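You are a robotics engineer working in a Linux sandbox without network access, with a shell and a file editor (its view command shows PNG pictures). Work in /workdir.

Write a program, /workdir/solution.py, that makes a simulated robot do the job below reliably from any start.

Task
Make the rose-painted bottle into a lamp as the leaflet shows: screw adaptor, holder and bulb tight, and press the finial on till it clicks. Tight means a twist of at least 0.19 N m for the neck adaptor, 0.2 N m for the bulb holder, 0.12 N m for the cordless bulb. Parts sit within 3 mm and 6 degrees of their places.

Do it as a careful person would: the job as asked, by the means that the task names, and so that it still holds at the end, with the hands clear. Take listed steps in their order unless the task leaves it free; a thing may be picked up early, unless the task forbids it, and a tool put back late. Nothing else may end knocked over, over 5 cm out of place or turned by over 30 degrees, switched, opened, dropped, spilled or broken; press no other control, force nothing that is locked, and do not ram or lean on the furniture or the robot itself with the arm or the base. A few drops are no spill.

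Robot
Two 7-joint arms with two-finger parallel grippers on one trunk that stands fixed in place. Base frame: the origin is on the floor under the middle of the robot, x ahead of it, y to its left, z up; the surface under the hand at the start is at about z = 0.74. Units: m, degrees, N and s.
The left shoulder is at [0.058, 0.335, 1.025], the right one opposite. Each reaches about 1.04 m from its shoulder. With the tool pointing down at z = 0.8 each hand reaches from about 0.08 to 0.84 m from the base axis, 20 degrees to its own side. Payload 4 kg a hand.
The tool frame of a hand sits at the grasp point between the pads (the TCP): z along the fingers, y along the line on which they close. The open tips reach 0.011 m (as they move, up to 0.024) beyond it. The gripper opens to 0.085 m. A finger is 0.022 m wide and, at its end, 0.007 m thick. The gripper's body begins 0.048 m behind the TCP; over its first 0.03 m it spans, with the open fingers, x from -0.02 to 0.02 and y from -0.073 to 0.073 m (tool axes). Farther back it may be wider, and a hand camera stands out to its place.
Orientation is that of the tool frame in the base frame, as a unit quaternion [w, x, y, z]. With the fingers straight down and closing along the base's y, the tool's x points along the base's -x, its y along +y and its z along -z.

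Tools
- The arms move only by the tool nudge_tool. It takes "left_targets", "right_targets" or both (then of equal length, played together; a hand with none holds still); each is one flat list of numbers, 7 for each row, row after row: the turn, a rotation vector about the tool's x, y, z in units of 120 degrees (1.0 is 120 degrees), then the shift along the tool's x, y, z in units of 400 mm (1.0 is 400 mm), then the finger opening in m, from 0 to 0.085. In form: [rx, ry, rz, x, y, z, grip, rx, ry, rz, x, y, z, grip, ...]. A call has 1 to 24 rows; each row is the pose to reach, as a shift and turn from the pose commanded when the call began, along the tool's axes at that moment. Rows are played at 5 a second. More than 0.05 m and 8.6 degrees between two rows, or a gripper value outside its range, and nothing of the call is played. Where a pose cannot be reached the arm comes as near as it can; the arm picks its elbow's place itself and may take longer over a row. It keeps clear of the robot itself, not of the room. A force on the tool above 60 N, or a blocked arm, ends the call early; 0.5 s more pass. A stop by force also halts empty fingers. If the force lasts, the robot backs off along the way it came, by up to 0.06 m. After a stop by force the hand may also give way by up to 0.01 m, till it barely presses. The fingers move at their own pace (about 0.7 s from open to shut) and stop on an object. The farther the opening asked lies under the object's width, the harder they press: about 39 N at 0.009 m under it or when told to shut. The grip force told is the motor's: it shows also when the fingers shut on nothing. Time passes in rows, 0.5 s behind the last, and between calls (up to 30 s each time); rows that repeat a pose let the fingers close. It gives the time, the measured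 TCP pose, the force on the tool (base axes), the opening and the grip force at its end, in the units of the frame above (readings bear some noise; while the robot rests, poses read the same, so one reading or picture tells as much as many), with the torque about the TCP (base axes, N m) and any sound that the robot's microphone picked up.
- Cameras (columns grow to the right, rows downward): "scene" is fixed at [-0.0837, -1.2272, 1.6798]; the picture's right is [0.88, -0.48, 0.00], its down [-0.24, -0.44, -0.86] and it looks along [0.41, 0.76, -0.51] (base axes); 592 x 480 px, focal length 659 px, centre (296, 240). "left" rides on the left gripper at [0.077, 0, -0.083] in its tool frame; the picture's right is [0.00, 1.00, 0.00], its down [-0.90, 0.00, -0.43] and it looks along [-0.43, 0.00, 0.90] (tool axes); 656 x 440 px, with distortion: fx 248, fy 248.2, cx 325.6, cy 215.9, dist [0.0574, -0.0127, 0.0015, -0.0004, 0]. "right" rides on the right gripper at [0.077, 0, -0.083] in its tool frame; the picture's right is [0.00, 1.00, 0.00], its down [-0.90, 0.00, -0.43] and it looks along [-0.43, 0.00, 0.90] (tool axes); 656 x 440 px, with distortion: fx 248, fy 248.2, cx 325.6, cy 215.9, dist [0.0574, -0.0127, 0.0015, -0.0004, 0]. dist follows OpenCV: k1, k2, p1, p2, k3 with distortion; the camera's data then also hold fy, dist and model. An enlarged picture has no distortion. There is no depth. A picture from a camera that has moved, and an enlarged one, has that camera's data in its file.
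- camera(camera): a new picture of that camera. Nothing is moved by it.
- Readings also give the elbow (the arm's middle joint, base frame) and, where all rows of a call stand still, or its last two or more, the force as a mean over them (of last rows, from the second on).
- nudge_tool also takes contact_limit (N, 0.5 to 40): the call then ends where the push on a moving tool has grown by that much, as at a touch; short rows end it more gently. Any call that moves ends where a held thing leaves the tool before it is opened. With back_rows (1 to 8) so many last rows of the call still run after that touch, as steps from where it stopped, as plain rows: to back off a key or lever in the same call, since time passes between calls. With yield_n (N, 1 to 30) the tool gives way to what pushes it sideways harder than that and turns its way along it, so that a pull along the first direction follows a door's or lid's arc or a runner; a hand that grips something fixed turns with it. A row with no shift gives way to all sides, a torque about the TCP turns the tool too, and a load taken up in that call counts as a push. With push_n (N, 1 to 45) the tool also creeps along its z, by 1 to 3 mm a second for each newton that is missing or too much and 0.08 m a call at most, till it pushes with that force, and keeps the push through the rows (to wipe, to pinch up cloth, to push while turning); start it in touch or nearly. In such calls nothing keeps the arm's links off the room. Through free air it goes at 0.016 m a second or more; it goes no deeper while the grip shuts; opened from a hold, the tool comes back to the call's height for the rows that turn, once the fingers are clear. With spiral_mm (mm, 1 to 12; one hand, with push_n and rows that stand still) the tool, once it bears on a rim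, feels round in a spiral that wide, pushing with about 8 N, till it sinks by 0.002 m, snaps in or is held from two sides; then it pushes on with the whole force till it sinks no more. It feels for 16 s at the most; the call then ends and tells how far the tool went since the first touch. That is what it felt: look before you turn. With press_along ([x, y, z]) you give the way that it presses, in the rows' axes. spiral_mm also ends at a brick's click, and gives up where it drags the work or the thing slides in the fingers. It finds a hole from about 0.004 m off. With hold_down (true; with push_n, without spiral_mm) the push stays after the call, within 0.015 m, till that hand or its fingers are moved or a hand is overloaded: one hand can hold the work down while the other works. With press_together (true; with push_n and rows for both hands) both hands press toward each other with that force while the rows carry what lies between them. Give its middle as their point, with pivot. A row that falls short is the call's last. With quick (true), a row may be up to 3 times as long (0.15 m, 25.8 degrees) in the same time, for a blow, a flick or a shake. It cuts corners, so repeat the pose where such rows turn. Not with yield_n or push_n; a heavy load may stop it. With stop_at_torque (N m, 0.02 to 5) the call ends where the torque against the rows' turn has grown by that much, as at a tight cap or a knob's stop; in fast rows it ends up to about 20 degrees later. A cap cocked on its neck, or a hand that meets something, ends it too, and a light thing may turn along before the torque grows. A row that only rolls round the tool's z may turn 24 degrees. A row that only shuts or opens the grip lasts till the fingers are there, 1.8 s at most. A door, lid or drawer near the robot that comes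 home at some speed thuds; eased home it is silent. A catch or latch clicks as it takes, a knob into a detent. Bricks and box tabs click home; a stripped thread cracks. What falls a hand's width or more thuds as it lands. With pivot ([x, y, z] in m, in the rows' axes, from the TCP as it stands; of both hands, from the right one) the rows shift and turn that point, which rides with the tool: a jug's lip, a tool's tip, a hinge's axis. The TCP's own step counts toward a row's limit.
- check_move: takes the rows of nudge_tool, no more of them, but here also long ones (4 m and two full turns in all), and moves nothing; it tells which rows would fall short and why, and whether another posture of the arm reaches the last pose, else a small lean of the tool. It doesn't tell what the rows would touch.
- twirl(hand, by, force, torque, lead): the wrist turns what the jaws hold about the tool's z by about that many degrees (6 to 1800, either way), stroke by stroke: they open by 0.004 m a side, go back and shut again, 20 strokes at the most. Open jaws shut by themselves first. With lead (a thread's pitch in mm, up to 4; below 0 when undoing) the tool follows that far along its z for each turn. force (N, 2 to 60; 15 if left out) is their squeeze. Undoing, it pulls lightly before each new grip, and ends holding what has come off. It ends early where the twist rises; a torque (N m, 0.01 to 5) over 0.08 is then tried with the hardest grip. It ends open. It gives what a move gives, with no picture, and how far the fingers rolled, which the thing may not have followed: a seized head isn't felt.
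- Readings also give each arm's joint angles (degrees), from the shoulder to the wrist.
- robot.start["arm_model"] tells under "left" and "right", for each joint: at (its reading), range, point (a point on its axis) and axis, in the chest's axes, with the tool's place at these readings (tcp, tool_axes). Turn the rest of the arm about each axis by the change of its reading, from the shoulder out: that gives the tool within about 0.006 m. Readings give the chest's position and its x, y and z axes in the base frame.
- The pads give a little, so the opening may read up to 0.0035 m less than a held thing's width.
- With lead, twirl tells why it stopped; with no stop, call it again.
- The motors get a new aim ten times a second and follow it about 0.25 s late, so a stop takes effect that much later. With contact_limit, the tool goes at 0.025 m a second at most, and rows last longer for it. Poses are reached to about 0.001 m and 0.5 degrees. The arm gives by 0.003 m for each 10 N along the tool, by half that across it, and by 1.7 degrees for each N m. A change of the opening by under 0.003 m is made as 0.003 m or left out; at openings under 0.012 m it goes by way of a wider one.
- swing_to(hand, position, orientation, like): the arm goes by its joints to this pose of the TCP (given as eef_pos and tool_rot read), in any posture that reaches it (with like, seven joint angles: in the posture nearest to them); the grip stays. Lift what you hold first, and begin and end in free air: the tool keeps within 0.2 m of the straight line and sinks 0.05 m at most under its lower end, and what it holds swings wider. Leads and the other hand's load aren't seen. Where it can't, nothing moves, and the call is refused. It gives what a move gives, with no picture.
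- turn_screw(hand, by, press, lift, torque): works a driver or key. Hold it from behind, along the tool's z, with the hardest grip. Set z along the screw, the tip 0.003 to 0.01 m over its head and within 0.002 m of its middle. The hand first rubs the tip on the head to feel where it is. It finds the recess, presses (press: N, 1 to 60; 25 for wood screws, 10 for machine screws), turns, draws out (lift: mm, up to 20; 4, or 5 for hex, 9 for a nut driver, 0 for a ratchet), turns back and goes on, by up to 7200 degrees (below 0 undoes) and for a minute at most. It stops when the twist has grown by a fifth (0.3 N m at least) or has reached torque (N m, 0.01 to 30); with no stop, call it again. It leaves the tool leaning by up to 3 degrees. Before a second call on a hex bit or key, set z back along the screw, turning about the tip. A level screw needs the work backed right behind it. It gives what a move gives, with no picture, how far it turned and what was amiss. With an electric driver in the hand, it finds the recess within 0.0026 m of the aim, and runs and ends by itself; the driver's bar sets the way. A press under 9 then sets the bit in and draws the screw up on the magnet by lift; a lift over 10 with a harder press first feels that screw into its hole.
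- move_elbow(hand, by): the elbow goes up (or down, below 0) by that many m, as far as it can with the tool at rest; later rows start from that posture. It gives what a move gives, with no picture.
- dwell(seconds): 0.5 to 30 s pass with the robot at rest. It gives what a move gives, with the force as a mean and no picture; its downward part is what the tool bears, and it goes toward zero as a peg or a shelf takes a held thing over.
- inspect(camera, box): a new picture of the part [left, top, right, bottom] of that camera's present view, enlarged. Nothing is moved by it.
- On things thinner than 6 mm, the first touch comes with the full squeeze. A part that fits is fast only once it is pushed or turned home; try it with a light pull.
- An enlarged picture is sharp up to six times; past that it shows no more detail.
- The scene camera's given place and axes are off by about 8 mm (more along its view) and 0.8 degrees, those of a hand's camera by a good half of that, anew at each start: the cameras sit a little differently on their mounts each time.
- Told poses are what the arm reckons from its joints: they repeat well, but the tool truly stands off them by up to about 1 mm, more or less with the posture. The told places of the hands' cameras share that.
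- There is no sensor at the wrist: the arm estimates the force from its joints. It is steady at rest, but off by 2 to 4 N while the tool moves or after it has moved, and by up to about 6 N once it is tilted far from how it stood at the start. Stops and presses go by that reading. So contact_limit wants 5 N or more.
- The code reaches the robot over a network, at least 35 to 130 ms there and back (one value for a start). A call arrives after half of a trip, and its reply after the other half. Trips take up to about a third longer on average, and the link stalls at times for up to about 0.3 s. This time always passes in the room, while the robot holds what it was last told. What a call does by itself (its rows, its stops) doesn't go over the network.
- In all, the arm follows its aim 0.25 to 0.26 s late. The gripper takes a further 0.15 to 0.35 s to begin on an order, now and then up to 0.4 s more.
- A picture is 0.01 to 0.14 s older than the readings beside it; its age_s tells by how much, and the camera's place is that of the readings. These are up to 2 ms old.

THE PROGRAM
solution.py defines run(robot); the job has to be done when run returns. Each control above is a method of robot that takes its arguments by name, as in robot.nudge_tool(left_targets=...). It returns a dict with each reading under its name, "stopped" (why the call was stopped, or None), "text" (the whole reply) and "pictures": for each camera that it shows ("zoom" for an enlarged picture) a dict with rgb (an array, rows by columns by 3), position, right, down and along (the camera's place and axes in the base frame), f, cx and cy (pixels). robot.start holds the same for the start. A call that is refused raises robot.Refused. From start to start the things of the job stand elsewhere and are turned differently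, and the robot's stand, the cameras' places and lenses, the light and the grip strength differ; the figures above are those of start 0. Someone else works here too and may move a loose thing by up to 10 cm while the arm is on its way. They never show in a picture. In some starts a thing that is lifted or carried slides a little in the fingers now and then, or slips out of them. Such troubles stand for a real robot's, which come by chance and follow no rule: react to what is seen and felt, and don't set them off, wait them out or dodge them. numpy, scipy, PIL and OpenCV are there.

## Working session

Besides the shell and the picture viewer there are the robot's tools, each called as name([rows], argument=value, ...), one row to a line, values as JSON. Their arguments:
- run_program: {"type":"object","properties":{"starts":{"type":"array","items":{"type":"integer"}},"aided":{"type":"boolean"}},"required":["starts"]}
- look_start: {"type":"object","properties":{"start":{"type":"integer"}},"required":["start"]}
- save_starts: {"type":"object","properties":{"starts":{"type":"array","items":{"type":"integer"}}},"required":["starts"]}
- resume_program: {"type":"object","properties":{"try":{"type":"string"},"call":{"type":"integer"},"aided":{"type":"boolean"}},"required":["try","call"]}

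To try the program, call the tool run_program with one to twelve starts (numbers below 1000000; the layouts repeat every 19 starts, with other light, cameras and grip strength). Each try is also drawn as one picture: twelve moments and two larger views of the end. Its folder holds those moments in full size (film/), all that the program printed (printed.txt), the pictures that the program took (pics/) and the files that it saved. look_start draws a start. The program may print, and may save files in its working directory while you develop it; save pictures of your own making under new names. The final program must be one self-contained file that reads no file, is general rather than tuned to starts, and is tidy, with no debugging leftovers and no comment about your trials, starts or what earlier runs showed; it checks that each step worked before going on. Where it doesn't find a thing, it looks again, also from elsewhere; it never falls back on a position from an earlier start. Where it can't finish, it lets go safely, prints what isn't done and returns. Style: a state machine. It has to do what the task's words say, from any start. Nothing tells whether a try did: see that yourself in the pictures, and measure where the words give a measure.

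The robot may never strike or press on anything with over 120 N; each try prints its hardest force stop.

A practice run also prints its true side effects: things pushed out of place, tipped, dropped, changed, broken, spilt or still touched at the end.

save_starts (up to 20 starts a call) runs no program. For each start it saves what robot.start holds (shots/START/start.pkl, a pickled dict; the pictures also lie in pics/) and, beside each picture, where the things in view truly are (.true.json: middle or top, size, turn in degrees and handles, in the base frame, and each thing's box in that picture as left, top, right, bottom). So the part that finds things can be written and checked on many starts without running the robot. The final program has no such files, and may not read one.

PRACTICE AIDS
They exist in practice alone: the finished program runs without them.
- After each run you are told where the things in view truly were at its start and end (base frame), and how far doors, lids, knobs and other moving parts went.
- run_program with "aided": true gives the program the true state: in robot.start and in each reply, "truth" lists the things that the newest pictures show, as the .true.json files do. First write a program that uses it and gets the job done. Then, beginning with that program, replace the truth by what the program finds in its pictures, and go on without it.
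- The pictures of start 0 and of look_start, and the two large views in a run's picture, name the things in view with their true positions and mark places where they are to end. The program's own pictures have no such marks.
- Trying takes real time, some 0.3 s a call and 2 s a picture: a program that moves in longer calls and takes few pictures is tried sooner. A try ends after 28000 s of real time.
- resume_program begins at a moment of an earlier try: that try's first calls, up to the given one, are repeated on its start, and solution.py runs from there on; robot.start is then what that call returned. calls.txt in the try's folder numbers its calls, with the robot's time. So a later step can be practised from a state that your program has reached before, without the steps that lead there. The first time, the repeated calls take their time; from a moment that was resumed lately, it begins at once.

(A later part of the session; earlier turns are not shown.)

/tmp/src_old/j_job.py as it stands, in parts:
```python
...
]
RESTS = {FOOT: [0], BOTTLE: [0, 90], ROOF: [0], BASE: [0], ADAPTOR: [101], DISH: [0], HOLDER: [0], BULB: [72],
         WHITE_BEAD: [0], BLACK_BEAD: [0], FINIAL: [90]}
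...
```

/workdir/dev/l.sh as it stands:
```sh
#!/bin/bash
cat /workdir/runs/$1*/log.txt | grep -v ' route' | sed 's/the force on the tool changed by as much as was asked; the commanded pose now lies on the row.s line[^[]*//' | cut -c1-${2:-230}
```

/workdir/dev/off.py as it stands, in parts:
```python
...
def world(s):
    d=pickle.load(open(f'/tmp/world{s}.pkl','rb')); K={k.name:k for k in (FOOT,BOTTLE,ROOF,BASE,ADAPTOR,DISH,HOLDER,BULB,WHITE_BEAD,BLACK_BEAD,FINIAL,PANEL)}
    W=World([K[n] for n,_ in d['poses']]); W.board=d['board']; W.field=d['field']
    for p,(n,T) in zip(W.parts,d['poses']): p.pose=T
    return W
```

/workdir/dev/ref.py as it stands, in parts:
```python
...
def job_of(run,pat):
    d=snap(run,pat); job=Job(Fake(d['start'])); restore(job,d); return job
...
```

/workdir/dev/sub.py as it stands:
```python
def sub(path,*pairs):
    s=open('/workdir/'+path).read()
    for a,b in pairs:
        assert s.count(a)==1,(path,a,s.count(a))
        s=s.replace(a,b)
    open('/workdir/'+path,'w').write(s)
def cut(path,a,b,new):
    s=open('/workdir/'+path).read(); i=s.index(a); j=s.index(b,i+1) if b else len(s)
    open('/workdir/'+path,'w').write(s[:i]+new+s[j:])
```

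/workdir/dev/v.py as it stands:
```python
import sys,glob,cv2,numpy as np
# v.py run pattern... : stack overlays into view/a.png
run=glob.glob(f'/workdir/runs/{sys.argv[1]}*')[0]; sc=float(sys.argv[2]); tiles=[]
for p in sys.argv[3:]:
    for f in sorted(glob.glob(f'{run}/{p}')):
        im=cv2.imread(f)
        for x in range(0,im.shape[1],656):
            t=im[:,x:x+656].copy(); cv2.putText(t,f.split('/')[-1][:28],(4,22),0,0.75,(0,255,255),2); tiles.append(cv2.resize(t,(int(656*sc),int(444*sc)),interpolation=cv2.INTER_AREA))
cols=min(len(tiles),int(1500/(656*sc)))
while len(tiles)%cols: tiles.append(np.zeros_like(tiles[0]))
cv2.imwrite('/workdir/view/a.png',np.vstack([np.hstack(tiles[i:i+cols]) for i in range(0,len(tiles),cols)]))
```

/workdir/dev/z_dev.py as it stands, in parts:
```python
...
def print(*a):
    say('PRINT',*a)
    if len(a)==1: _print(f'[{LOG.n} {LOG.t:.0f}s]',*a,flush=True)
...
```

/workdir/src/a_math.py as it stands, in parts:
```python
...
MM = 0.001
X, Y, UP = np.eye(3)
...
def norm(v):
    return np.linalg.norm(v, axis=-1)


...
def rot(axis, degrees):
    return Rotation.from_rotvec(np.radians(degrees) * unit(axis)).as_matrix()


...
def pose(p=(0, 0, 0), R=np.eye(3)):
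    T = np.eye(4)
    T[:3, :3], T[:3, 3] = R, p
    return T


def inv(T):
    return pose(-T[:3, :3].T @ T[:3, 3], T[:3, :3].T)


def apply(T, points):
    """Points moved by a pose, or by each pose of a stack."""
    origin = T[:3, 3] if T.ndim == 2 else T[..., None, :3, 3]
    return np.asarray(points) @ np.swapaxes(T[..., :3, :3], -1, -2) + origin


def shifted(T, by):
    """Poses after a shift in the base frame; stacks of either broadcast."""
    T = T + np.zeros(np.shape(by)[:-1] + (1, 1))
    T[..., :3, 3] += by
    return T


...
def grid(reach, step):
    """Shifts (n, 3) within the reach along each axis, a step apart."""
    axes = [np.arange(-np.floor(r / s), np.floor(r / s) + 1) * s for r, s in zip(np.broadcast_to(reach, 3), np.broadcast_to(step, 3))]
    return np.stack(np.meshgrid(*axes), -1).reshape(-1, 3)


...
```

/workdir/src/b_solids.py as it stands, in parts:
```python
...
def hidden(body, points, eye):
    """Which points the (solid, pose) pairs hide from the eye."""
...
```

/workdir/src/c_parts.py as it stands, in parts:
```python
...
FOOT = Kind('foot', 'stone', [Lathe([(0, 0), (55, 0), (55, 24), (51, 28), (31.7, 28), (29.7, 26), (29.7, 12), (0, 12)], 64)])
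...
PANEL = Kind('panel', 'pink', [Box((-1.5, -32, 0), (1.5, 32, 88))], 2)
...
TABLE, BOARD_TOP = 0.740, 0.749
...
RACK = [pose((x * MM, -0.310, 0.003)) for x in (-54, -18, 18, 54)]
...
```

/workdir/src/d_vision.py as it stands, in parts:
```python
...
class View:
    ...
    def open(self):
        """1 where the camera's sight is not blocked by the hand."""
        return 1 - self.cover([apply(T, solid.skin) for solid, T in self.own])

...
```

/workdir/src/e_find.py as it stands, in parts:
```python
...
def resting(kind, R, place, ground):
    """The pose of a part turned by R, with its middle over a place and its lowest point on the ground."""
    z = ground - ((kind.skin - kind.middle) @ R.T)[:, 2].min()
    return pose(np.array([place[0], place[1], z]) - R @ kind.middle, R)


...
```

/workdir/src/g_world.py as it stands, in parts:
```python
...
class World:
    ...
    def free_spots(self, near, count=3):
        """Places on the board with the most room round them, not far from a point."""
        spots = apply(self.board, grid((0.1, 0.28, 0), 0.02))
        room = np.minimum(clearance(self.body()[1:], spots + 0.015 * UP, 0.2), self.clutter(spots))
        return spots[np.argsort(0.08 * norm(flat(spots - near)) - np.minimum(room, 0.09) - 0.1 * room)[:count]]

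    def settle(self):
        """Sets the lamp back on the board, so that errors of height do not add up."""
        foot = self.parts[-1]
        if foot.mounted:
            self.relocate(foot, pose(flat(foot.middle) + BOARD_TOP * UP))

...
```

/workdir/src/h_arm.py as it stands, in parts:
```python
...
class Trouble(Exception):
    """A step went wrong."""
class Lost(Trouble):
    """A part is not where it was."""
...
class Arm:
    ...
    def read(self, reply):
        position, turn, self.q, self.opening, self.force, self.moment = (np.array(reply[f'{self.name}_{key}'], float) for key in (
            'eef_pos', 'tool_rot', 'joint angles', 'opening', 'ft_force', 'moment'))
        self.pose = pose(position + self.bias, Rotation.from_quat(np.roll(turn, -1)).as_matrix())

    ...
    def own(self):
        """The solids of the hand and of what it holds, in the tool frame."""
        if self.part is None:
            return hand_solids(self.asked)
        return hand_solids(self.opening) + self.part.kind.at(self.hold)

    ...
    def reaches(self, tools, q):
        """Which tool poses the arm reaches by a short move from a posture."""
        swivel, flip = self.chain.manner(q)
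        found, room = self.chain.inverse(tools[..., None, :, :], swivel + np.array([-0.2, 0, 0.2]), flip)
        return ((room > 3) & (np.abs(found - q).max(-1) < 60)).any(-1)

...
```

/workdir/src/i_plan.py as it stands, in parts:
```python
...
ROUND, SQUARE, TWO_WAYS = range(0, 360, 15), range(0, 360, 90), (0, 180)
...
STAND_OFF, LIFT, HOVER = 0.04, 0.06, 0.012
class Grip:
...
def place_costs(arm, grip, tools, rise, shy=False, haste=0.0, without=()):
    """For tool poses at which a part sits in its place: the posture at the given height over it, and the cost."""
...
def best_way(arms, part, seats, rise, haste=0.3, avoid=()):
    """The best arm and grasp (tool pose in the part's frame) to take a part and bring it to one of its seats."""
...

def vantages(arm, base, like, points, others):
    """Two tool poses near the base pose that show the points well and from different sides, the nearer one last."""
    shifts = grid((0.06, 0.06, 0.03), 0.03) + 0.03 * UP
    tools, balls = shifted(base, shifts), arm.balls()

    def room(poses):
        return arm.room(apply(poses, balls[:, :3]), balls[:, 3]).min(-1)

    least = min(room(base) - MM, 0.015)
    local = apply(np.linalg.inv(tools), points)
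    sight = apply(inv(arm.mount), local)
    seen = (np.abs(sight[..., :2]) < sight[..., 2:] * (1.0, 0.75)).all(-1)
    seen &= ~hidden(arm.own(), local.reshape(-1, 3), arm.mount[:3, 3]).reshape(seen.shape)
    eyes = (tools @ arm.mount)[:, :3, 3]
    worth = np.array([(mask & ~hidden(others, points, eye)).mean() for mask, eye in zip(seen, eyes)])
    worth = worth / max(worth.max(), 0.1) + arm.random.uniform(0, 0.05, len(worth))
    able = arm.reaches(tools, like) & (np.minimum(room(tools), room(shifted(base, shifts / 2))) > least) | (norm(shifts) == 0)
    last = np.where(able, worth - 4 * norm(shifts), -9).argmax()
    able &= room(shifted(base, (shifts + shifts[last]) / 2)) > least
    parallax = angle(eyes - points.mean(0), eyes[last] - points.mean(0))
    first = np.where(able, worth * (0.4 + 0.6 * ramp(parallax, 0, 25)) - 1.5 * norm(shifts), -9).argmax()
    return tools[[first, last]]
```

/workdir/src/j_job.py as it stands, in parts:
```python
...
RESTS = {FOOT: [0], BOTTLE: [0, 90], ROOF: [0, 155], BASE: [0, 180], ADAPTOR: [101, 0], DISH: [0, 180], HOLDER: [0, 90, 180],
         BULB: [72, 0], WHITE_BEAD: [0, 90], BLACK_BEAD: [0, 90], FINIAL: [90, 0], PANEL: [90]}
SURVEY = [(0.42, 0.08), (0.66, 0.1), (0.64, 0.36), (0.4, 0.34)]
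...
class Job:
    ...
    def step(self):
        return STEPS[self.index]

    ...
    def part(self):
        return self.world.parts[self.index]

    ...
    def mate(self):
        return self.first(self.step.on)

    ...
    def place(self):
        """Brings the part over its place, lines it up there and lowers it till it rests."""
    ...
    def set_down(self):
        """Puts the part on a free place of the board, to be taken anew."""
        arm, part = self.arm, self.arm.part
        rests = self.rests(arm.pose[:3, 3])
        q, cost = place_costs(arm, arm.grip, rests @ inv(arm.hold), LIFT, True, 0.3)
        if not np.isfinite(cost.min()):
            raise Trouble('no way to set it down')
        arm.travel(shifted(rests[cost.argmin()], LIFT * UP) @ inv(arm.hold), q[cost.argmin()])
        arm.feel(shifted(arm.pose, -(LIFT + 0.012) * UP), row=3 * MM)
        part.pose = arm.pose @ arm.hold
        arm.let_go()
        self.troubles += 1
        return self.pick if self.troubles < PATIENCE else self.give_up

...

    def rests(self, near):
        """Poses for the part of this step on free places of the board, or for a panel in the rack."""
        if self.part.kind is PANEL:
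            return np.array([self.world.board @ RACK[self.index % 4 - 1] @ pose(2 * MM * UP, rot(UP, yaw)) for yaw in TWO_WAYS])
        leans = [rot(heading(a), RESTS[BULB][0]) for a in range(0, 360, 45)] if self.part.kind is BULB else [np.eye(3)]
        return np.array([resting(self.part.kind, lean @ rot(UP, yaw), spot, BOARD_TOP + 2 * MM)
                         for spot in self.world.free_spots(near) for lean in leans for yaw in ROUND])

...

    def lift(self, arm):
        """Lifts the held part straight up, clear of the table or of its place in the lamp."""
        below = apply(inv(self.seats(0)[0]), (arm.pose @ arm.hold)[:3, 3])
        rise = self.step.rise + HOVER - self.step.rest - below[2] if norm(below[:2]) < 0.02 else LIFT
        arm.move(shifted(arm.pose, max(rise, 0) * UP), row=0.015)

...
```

```bash
cd /workdir; dev/l.sh 036_start5 190 | grep -v TRUE; dev/l.sh 036_start9 190 | grep -v TRUE
```

```text
[0 0s] == survey 0 bottle real 0 wait 0
[6 9s]  calibrate 0.95 [-1.48  2.29  3.76] [ 1.62 -3.37  5.16]
[21 29s]  calibrate 0.9 [ 3.25 -2.9   4.95] [ 0.47  3.32 -0.02]
[30 44s] parts [('bottle', [0.534, 0.203, 0.826]), ('neck adaptor', [0.509, -0.151, 0.762]), ('dish', [0.574, -0.074, 0.751]), ('black bead', [0.323, 0.371, 0.752]), ('white bead', [0.557, -
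[30 44s] == pick 0 bottle real 62 wait 47
[30 44s]  way bottle left cost 0.23 lean 0.04 tilt 0.0 q [-18.  43. -59.  85.  38.  73.  30.] cpu 0.65
[38 68s]  fit bottle 2 score 0.72 220 moved [ 0.39 -0.35 -1.31] tilt 0.02 yaw -3.78 spread 0.25 true-fit [ 0.25 -1.06 -0.41] tilt 0 yaw -81.0
[38 68s]  way bottle left cost 0.07 lean 0.02 tilt 0.0 q [-18.  43. -59.  85.  38.  73.  33.] cpu 0.5
[43 74s] PRINT grasp 26.4 [ 0.  -0.7 -1.3]
[46 77s]  hold bottle 1 score 0.82 77 moved [ 0.07 -0.37  0.19] turned [0.22 0.07 0.23] o 26.4 middle [-0.25 -0.11 73.78]
[46 77s] == place 0 bottle real 99 wait 82
[52 83s]  fit foot 2 score 0.88 263 moved [0.76 0.08 0.52] tilt 0.22 yaw -0.8 spread 0.24 true-fit [ 0.31 -0.87 -0.52] tilt 0 yaw -41.0
[56 91s]  fit foot 1 score 0.86 120 moved [-1.1  -0.98 -0.03] tilt 0.06 yaw -0.3 spread 0.53 true-fit [ 1.42  0.11 -0.49] tilt 0 yaw -41.0
[58 92s]  hold bottle 2 score 0.79 165 moved [ 0.14  0.   -0.02] turned [0.05 0.1  0.44] o 26.4 middle [-0.12 -0.11 73.75]
[63 98s] PRINT entry 12.53 16.0 [ 0.8 -1.1 -2.5]
[65 101s] nudge_tool left STOP stopped in row 7 (left hand): [] [0.3311, 0.0348, 0.9097] F [-0.6, 0.0, -1.5] M [0.1, 0.06, 0.19] o 0.03
[66 102s] nudge_tool left STOP stopped in row 4 (left hand): [] [0.331, 0.0351, 0.9099] F [0.6, -0.5, -2.5] M [0.14, 0.21, 0.13] o 0.03
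[67 104s] nudge_tool left STOP stopped in row 4 (left hand): [] [0.331, 0.0351, 0.91] F [0.5, -0.5, -2.6] M [0.08, 0.12, 0.22] o 0.03
[67 104s] PRINT rest -0.28 0.0 [ 0.5 -0.5 -2.6]
[69 106s] == check 0 bottle real 154 wait 137
[71 108s]  fit bottle 1 score 0.75 96 moved [-0.15  0.12  0.41] tilt 0.11 yaw -29.91 spread 0.54 true-fit [ 0.46 -0.99 -0.41] tilt 0 yaw -106.0
[71 108s] PRINT check 0.75 [-0.29  0.14  0.41] 0.11
[71 108s] == pick 1 neck adaptor real 156 wait 139
[71 108s]  way neck adaptor left cost 1.59 lean 27.93 tilt 75.0 q [ 43.  53. -25.  81.  62.  49.  61.] cpu 1.36
[81 124s]  fit neck adaptor 2 score 0.72 258 moved [1.28 0.18 0.01] tilt 101.48 yaw -17.29 spread 0.34 true-fit [ 0.41 -0.13  0.24] tilt 101 yaw -86.0
[81 124s]  way neck adaptor left cost 1.7 lean 30.37 tilt 75.0 q [ 41.  51. -26.  87.  70.  44.  52.] cpu 0.74
[86 131s] PRINT grasp 34.8 [ 0.  -0.7 -2.6]
[89 134s]  hold neck adaptor 1 score 0.85 115 moved [ 0.05 -0.2   0.62] turned [ 0.17 -0.52  0.14] o 34.8 middle [30.02  0.09  8.04]
[89 134s] == place 1 neck adaptor real 191 wait 170
[98 145s]  fit bottle 2 score 0.84 167 moved [ 0.37  0.3  -0.46] tilt 0.13 yaw -30.56 spread 0.49 true-fit [-0.06 -1.17  0.46] tilt 0 yaw -106.0
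[102 151s]  fit bottle 1 score 0.89 77 moved [-2.04 -0.84  0.05] tilt 0.03 yaw -29.96 spread 1.26 true-fit [ 1.98 -0.34  0.41] tilt 0 yaw -106.0
[104 152s]  hold neck adaptor 2 score 0.81 226 moved [ 0.09 -0.08 -0.46] turned [ 0.16  0.45 -0.12] o 34.8 middle [30.11  0.01  7.58]
[109 158s] PRINT entry 9.44 13.0 [ 0.8  0.9 -4. ]
[110 160s] nudge_tool left STOP stopped in row 8 (left hand): [] [0.3425, 0.0452, 0.9162] F [0.0, -1.1, -3.6] M [-0.07, 0.23, 0.06] o 0.03
[111 162s] nudge_tool left STOP stopped in row 4 (left hand): [] [0.3421, 0.045, 0.9163] F [1.0, -0.9, -3.8] M [-0.12, 0.25, 0.04] o 0.03
[112 163s] nudge_tool left STOP stopped in row 4 (left hand): [] [0.3424, 0.0452, 0.9162] F [0.6, -0.2, -3.6] M [-0.19, 0.16, 0.19] o 0.03
[112 163s] PRINT rest 5.48 6.0 [ 0.6 -0.2 -3.6]
[114 166s] PRINT END index 1 real 254 wait 232 pics 25
[0 0s] == survey 0 bottle real 0 wait 0
[6 7s]  calibrate 0.93 [ 5.37  3.17 -2.05] [-1.32  2.12 -1.98]
[21 28s]  calibrate 0.94 [-0.14  2.48  0.35] [-0.05  4.49  7.06]
[30 40s]  search bottle 0 score 0.25 (array([ 661.79, -455.86,  815.87]), np.float64(1.876397567475942)) cpu 0.74
[30 40s] parts [('bottle', [0.791, 0.259, 0.769]), ('neck adaptor', [0.437, -0.066, 0.763]), ('dish', [0.65, -0.223, 0.755]), ('black bead', [0.413, 0.063, 0.755]), ('white bead', [0.391, -0
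[30 40s] == pick 0 bottle real 60 wait 45
[30 40s]  way bottle left cost 2.82 lean 20.34 tilt 90.0 q [ -7.  77. -20.  18.  -0.  86.   0.] cpu 0.34
[38 64s]  fit bottle 2 score 0.92 184 moved [-0.68  0.15  0.35] tilt 89.82 yaw -87.69 spread 0.33 true-fit [-0.7  -0.67 -0.4 ] tilt 90 yaw -89.0
[38 64s]  way bottle left cost 2.35 lean 15.0 tilt 90.0 q [ -5.  74. -21.  23.   5.  83.  -2.] cpu 0.37
[43 70s] PRINT grasp 57.6 [ 0.3 -0.9 -1.4]
[46 73s]  hold bottle 1 score 0.89 162 moved [-0.11 -0.42  0.45] turned [-0.04 -1.21 -0.09] o 57.6 middle [12.7  -0.05  2.67]
[46 73s] == place 0 bottle real 94 wait 78
[54 86s]  fit foot 2 score 0.0 0 moved [0. 0. 0.] tilt 0.0 yaw 0.0 spread 1000.0 true-fit [-0.5  -0.04  0.  ] tilt 0 yaw 77.0
[54 86s] PRINT step 1: the foot is not where it was
[54 86s] == recover 0 bottle real 116 wait 99
[54 86s] == find_lamp 0 bottle real 116 wait 99
[66 110s]  search foot 0 score 0.94 (array([629.55,  34.54, 764.63]), np.float64(0.6092862708915845)) cpu 0.23
[66 110s] == recover 0 bottle real 153 wait 135
[66 110s] == place 0 bottle real 153 wait 135
[68 117s] REFUSED swing_to it found no way there; nothing moved {'hand': 'left', 'position': [0.557, -0.064, 1.012], 'like': [-9.317, 71.455, -47.243, 63.946, -43.196, 74.068, 126.352], 'ori
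[76 128s]  fit foot 2 score 0.0 0 moved [0. 0. 0.] tilt 0.0 yaw 0.0 spread 1000.0 true-fit [ 0.45 -0.54  0.  ] tilt 0 yaw 77.0
[76 128s] PRINT step 1: the foot is not where it was
[76 128s] == recover 0 bottle real 182 wait 162
[76 128s] == find_lamp 0 bottle real 182 wait 162
[88 149s]  search foot 0 score 0.92 (array([629.24,  34.78, 764.09]), np.float64(0.48883754686697883)) cpu 0.23
[88 149s] == recover 0 bottle real 216 wait 196
[88 149s] == place 0 bottle real 216 wait 196
[97 167s]  fit foot 2 score 0.0 0 moved [0. 0. 0.] tilt 0.0 yaw 0.0 spread 1000.0 true-fit [ 0.76 -0.78  0.  ] tilt 0 yaw 77.0
[97 167s] PRINT step 1: the foot is not where it was
[97 167s] == recover 0 bottle real 244 wait 223
[97 167s] == find_lamp 0 bottle real 244 wait 223
[109 189s]  search foot 0 score 0.91 (array([629.23,  34.74, 764.04]), np.float64(0.5450780583482019)) cpu 0.23
[109 189s] == recover 0 bottle real 279 wait 256
[109 189s] == place 0 bottle real 279 wait 256
[118 206s]  fit foot 2 score 0.0 0 moved [0. 0. 0.] tilt 0.0 yaw 0.0 spread 1000.0 true-fit [ 0.77 -0.74  0.  ] tilt 0 yaw 77.0
[118 206s] PRINT step 1: the foot is not where it was
[118 206s] == recover 0 bottle real 307 wait 283
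[118 206s] == find_lamp 0 bottle real 307 wait 283
[130 230s]  search foot 0 score 0.94 (array([629.31,  34.5 , 764.49]), np.float64(0.621558958381294)) cpu 0.23
[130 230s] == recover 0 bottle real 343 wait 319
[130 230s] == place 0 bottle real 343 wait 319
[139 247s]  fit foot 2 score 0.0 0 moved [0. 0. 0.] tilt 0.0 yaw 0.0 spread 1000.0 true-fit [ 0.69 -0.5   0.  ] tilt 0 yaw 77.0
[139 247s] PRINT step 1: the foot is not where it was
[139 247s] == recover 0 bottle real 373 wait 348
[139 247s] == find_lamp 0 bottle real 373 wait 348
[151 270s]  search foot 0 score 0.92 (array([629.24,  34.71, 763.85]), np.float64(0.6768655456237128)) cpu 0.23
[151 270s] == recover 0 bottle real 409 wait 383
[151 270s] == set_down 0 bottle real 409 wait 383
[151 270s] PRINT step 1: no way to set it down
[151 270s] == recover 0 bottle real 409 wait 383
[151 270s] == place 0 bottle real 409 wait 383
[160 288s]  fit foot 2 score 0.0 0 moved [0. 0. 0.] tilt 0.0 yaw 0.0 spread 1000.0 true-fit [ 0.76 -0.71  0.  ] tilt 0 yaw 77.0
[160 288s] PRINT step 1: the foot is not where it was
[160 288s] == recover 0 bottle real 439 wait 412
[160 288s] == find_lamp 0 bottle real 439 wait 412
[172 310s]  search foot 0 score 0.94 (array([629.29,  34.51, 764.4 ]), np.float64(0.6050734531222772)) cpu 0.25
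[172 310s] == recover 0 bottle real 471 wait 443
[172 310s] == place 0 bottle real 472 wait 443
[174 317s] REFUSED swing_to it found no way there; nothing moved {'hand': 'left', 'position': [0.458, -0.04, 0.957], 'like': [-0.072, 75.229, -27.467, 65.938, -53.888, 97.359, 137.05], 'orie
[175 321s] REFUSED swing_to it found no way there; nothing moved {'hand': 'left', 'position': [0.458, -0.04, 0.957], 'like': [-0.072, 75.229, -27.467, 65.938, -53.888, 97.359, 137.05], 'orie
[176 323s] REFUSED swing_to it found no way there; nothing moved {'hand': 'left', 'position': [0.458, -0.04, 0.957], 'like': [-0.072, 75.229, -27.467, 65.938, -53.888, 97.359, 137.05], 'orie
[184 330s]  fit foot 2 score 0.0 0 moved [0. 0. 0.] tilt 0.0 yaw 0.0 spread 1000.0 true-fit [ 0.71 -0.51  0.  ] tilt 0 yaw 77.0
[184 330s] PRINT step 1: the foot is not where it was
[184 330s] == recover 0 bottle real 502 wait 472
[184 330s] == find_lamp 0 bottle real 502 wait 472
[196 354s]  search foot 0 score 0.94 (array([629.35,  34.64, 764.43]), np.float64(0.5362261083533111)) cpu 0.3
[196 354s] == recover 0 bottle real 539 wait 507
[196 354s] == place 0 bottle real 539 wait 507
[205 371s]  fit foot 2 score 0.0 0 moved [0. 0. 0.] tilt 0.0 yaw 0.0 spread 1000.0 true-fit [ 0.65 -0.64  0.  ] tilt 0 yaw 77.0
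[205 371s] PRINT step 1: the foot is not where it was
[205 371s] == give_up 0 bottle real 567 wait 535
[205 371s] == set_down 0 bottle real 567 wait 535
[205 371s] PRINT Not done: bottle, neck adaptor, dish, black bead, white bead, black bead, shade base, bulb holder, bulb, panel, panel, panel, panel, roof, finial
[205 371s] == finish 0 bottle real 567 wait 535
[208 381s] PRINT END index 0 real 582 wait 550 pics 50
```

```bash
cd /workdir; python - <<'E'
exec(open('dev/sub.py').read())
sub('src/i_plan.py',
('''def vantages(arm, base, like, points, others):
    """Two tool poses near the base pose that show the points well and from different sides, the nearer one last."""
    shifts = grid((0.06, 0.06, 0.03), 0.03) + 0.03 * UP
''','''def vantages(arm, base, like, points, others, spacing=0.03):
    """Two tool poses near the base pose that show the points well and from different sides, the nearer one last."""
    shifts = (grid((2, 2, 1), 1) + UP) * spacing
'''),
('''    worth = worth / max(worth.max(), 0.1) + arm.random.uniform(0, 0.05, len(worth))
    able = arm.reaches(tools, like) & (np.minimum(room(tools), room(shifted(base, shifts / 2))) > least) | (norm(shifts) == 0)
    last = np.where(able, worth - 4 * norm(shifts), -9).argmax()
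''','''    able = arm.reaches(tools, like) & (np.minimum(room(tools), room(shifted(base, shifts / 2))) > least) | (norm(shifts) == 0)
    print('vantage', spacing, worth[able].max())
    if worth[able].max() < 0.3 and spacing < 0.08:
        return vantages(arm, base, like, points, others, spacing + 0.03)
    worth = worth / max(worth.max(), 0.1) + arm.random.uniform(0, 0.05, len(worth))
    last = np.where(able, worth - 0.12 * norm(shifts) / spacing, -9).argmax()
'''),
("- 1.5 * norm(shifts), -9)","- 0.045 * norm(shifts) / spacing, -9)"))
cut('src/j_job.py','    def rests(self','    def lift(','''    def rests(self):
        """For each way in which the part of this step may rest, the most upright first: its poses on free places of the board."""
        kind, spots = self.part.kind, self.world.free_spots(self.mate.middle)
        if kind is PANEL:
            yield np.array([self.world.board @ RACK[self.index % 4 - 1] @ pose(2 * MM * UP, rot(UP, yaw)) for yaw in TWO_WAYS])
        for tilt in sorted(RESTS[kind]):
            leans = [rot(UP, a) @ rot(Y, tilt) for a in range(0, 360 if tilt else 90, 45)]
            yield np.array([resting(kind, lean @ rot(UP, yaw), spot, BOARD_TOP + 2 * MM)
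                            for spot in spots for lean in leans for yaw in self.step.yaws])

    def way(self, arms, haste):
        """The best way to bring the part of this step to the lamp, or else to a free place on the way there."""
        goals = itertools.chain([(self.seats(), self.step.rise)], ((rests, 0) for rests in self.rests() if self.troubles))
        for seats, rise in goals:
            way = best_way(arms, self.part, seats, rise + HOVER, haste, self.tried)
            if way.arm:
                return way
        raise Lost(self.part)

''')
sub('src/j_job.py',
('''        rests = self.rests(arm.pose[:3, 3])
        q, cost = place_costs(arm, arm.grip, rests @ inv(arm.hold), LIFT, True, 0.3)
        if not np.isfinite(cost.min()):
            raise Trouble('no way to set it down')
''','''        for rests in self.rests():
            q, cost = place_costs(arm, arm.grip, rests @ inv(arm.hold), LIFT, True, 0.3)
            if np.isfinite(cost.min()):
                break
        else:
            raise Trouble('no way to set it down')
'''),
("BULB: [72, 0]","BULB: [72]"))
E
cat > /tmp/a.py <<'E'
exec(open('/workdir/dev/ref.py').read())
import re
class Stop(Exception): pass
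for r,pat in [('036_start9','s0046*')]+[(r,os.path.basename(f)) for r in ('034_start1','034_start4') for f in sorted(glob.glob(f'/workdir/runs/{r}/s*_place.snap'))]:
    j=job_of(r,pat); j.world.settle()
    def tr(*a): raise Stop
    for a in j.arms: a.travel=tr; a.park=lambda *a:None
    print(r,j.part.kind.name,end=' ')
    try: j.place()
    except Stop: pass
j=job_of('036_start9','s0046*'); arm=j.arm
for rests in j.rests():
    t0=time.time(); q,c=place_costs(arm,arm.grip,rests@inv(arm.hold),LIFT,True,.3); print(len(rests),c.min(),time.time()-t0)
E
python /tmp/a.py
```

```text
036_start9 bottle vantage 0.03 0.011111111111111112
vantage 0.06 0.0
vantage 0.09 0.0
034_start1 bottle vantage 0.03 1.0
034_start1 neck adaptor vantage 0.03 1.0
034_start1 dish vantage 0.03 1.0
034_start1 black bead vantage 0.03 1.0
034_start1 white bead vantage 0.03 1.0
034_start1 black bead vantage 0.03 1.0
034_start1 shade base vantage 0.03 1.0
034_start1 bulb holder vantage 0.03 0.5925925925925926
034_start1 bulb vantage 0.03 0.967032967032967
034_start1 panel vantage 0.03 0.8214285714285714
034_start1 panel vantage 0.03 0.7738095238095238
034_start1 panel vantage 0.03 0.7142857142857143
034_start1 panel vantage 0.03 0.6190476190476191
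034_start1 roof vantage 0.03 1.0
034_start1 finial vantage 0.03 0.5714285714285714
034_start4 bottle vantage 0.03 0.9777777777777777
034_start4 neck adaptor vantage 0.03 1.0
034_start4 dish vantage 0.03 1.0
034_start4 black bead vantage 0.03 1.0
034_start4 white bead vantage 0.03 1.0
034_start4 black bead vantage 0.03 1.0
034_start4 shade base vantage 0.03 0.9444444444444444
034_start4 bulb holder vantage 0.03 0.5925925925925926
034_start4 bulb vantage 0.03 0.967032967032967
034_start4 panel vantage 0.03 0.8095238095238095
034_start4 panel vantage 0.03 0.7976190476190477
034_start4 panel vantage 0.03 0.7857142857142857
034_start4 panel vantage 0.03 0.6785714285714286
034_start4 panel vantage 0.03 0.6309523809523809
034_start4 roof vantage 0.03 1.0
034_start4 finial vantage 0.03 0.5571428571428572
144 inf 0.12642908096313477
576 0.15177206274027166 0.16135001182556152
```

```bash
cd /workdir; cat > /tmp/a.py <<'E'
exec(open('/workdir/dev/ref.py').read())
j=job_of('036_start9','s0046*'); arm=j.arm; step=j.step; mate=j.mate
tools=j.seats(5*MM)@inv(arm.hold)
q,cost=place_costs(arm,arm.grip,tools,step.rise+HOVER,True,.3); print(cost.round(1)); k=cost.argmin(); base=shifted(tools[k],.023*UP); print(base,q[k])
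points=apply(mate.pose,FOOT.skin)
for sp in (.03,.06,.09):
    shifts=(grid((2,2,1),1)+UP)*sp; T=shifted(base,shifts)
    local=apply(np.linalg.inv(T),points); sight=apply(inv(arm.mount),local)
    seen=(np.abs(sight[...,:2])<sight[...,2:]*(1,.75)).all(-1); s2=seen&~hidden(arm.own(),local.reshape(-1,3),arm.mount[:3,3]).reshape(seen.shape)
    balls=arm.balls(); room=arm.room(apply(T,balls[:,:3]),balls[:,3]).min(-1)
    for i in np.argsort(-s2.mean(1))[:5]: print(sp,shifts[i],seen[i].mean().round(2),s2[i].mean().round(2),arm.reaches(T[i],q[k]),room[i].round(3))
E
python /tmp/a.py; python dev/v.py 036_start9 0.6 'o0054*' 'o0046*'
```

```text
[2.8 2.5 inf inf inf inf inf inf inf inf inf inf inf inf inf inf inf inf 2.2 3.7 inf 3.  inf 2.4]
[[ 0.0032 -0.9653 -0.261   0.6311]
 [ 0.017   0.261  -0.9652  0.0364]
 [ 0.9999 -0.0014  0.0173  0.8513]
 [ 0.      0.      0.      1.    ]] [ -7.3193  85.4093 -19.4028  47.8361 -62.7632  93.4561 130.1084]
0.03 [0.06 0.03 0.06] 0.6 0.01 True -0.022
0.03 [-0.06  0.    0.03] 0.11 0.01 True 0.038
0.03 [-0.06  0.03  0.03] 0.37 0.01 True 0.038
0.03 [0.03 0.03 0.  ] 0.88 0.01 True 0.007
0.03 [0.06 0.06 0.  ] 1.0 0.01 False -0.021
0.06 [-0.12  0.12  0.  ] 0.96 0.12 True -0.006
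0.06 [0.12 0.12 0.  ] 1.0 0.12 False -0.059
0.06 [-0.06  0.12  0.  ] 1.0 0.06 True -0.056
0.06 [0.12 0.06 0.  ] 1.0 0.06 False -0.054
0.06 [0.06 0.06 0.12] 0.52 0.01 True -0.019
0.09 [0.18 0.18 0.  ] 1.0 0.67 False -0.096
0.09 [-0.09  0.18  0.  ] 1.0 0.59 True -0.04
0.09 [0.18 0.09 0.  ] 1.0 0.59 False -0.08
0.09 [-0.18  0.18  0.  ] 0.77 0.47 True 0.015
0.09 [0.09 0.09 0.  ] 1.0 0.02 False -0.032
```

View /workdir/view/a.png

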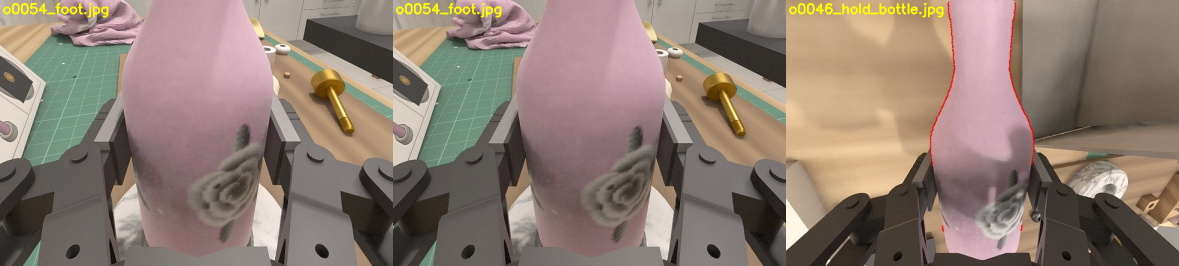

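```bash
cd /workdir && ls && wc -l src/*.py
```

```text
dev
pics
runs
shots
solution.py
src
start0
view
  133 src/a_math.py
  161 src/b_solids.py
  105 src/c_parts.py
  196 src/d_vision.py
  175 src/e_find.py
   70 src/f_chain.py
   81 src/g_world.py
  317 src/h_arm.py
  140 src/i_plan.py
  555 src/j_job.py
 1933 total
```

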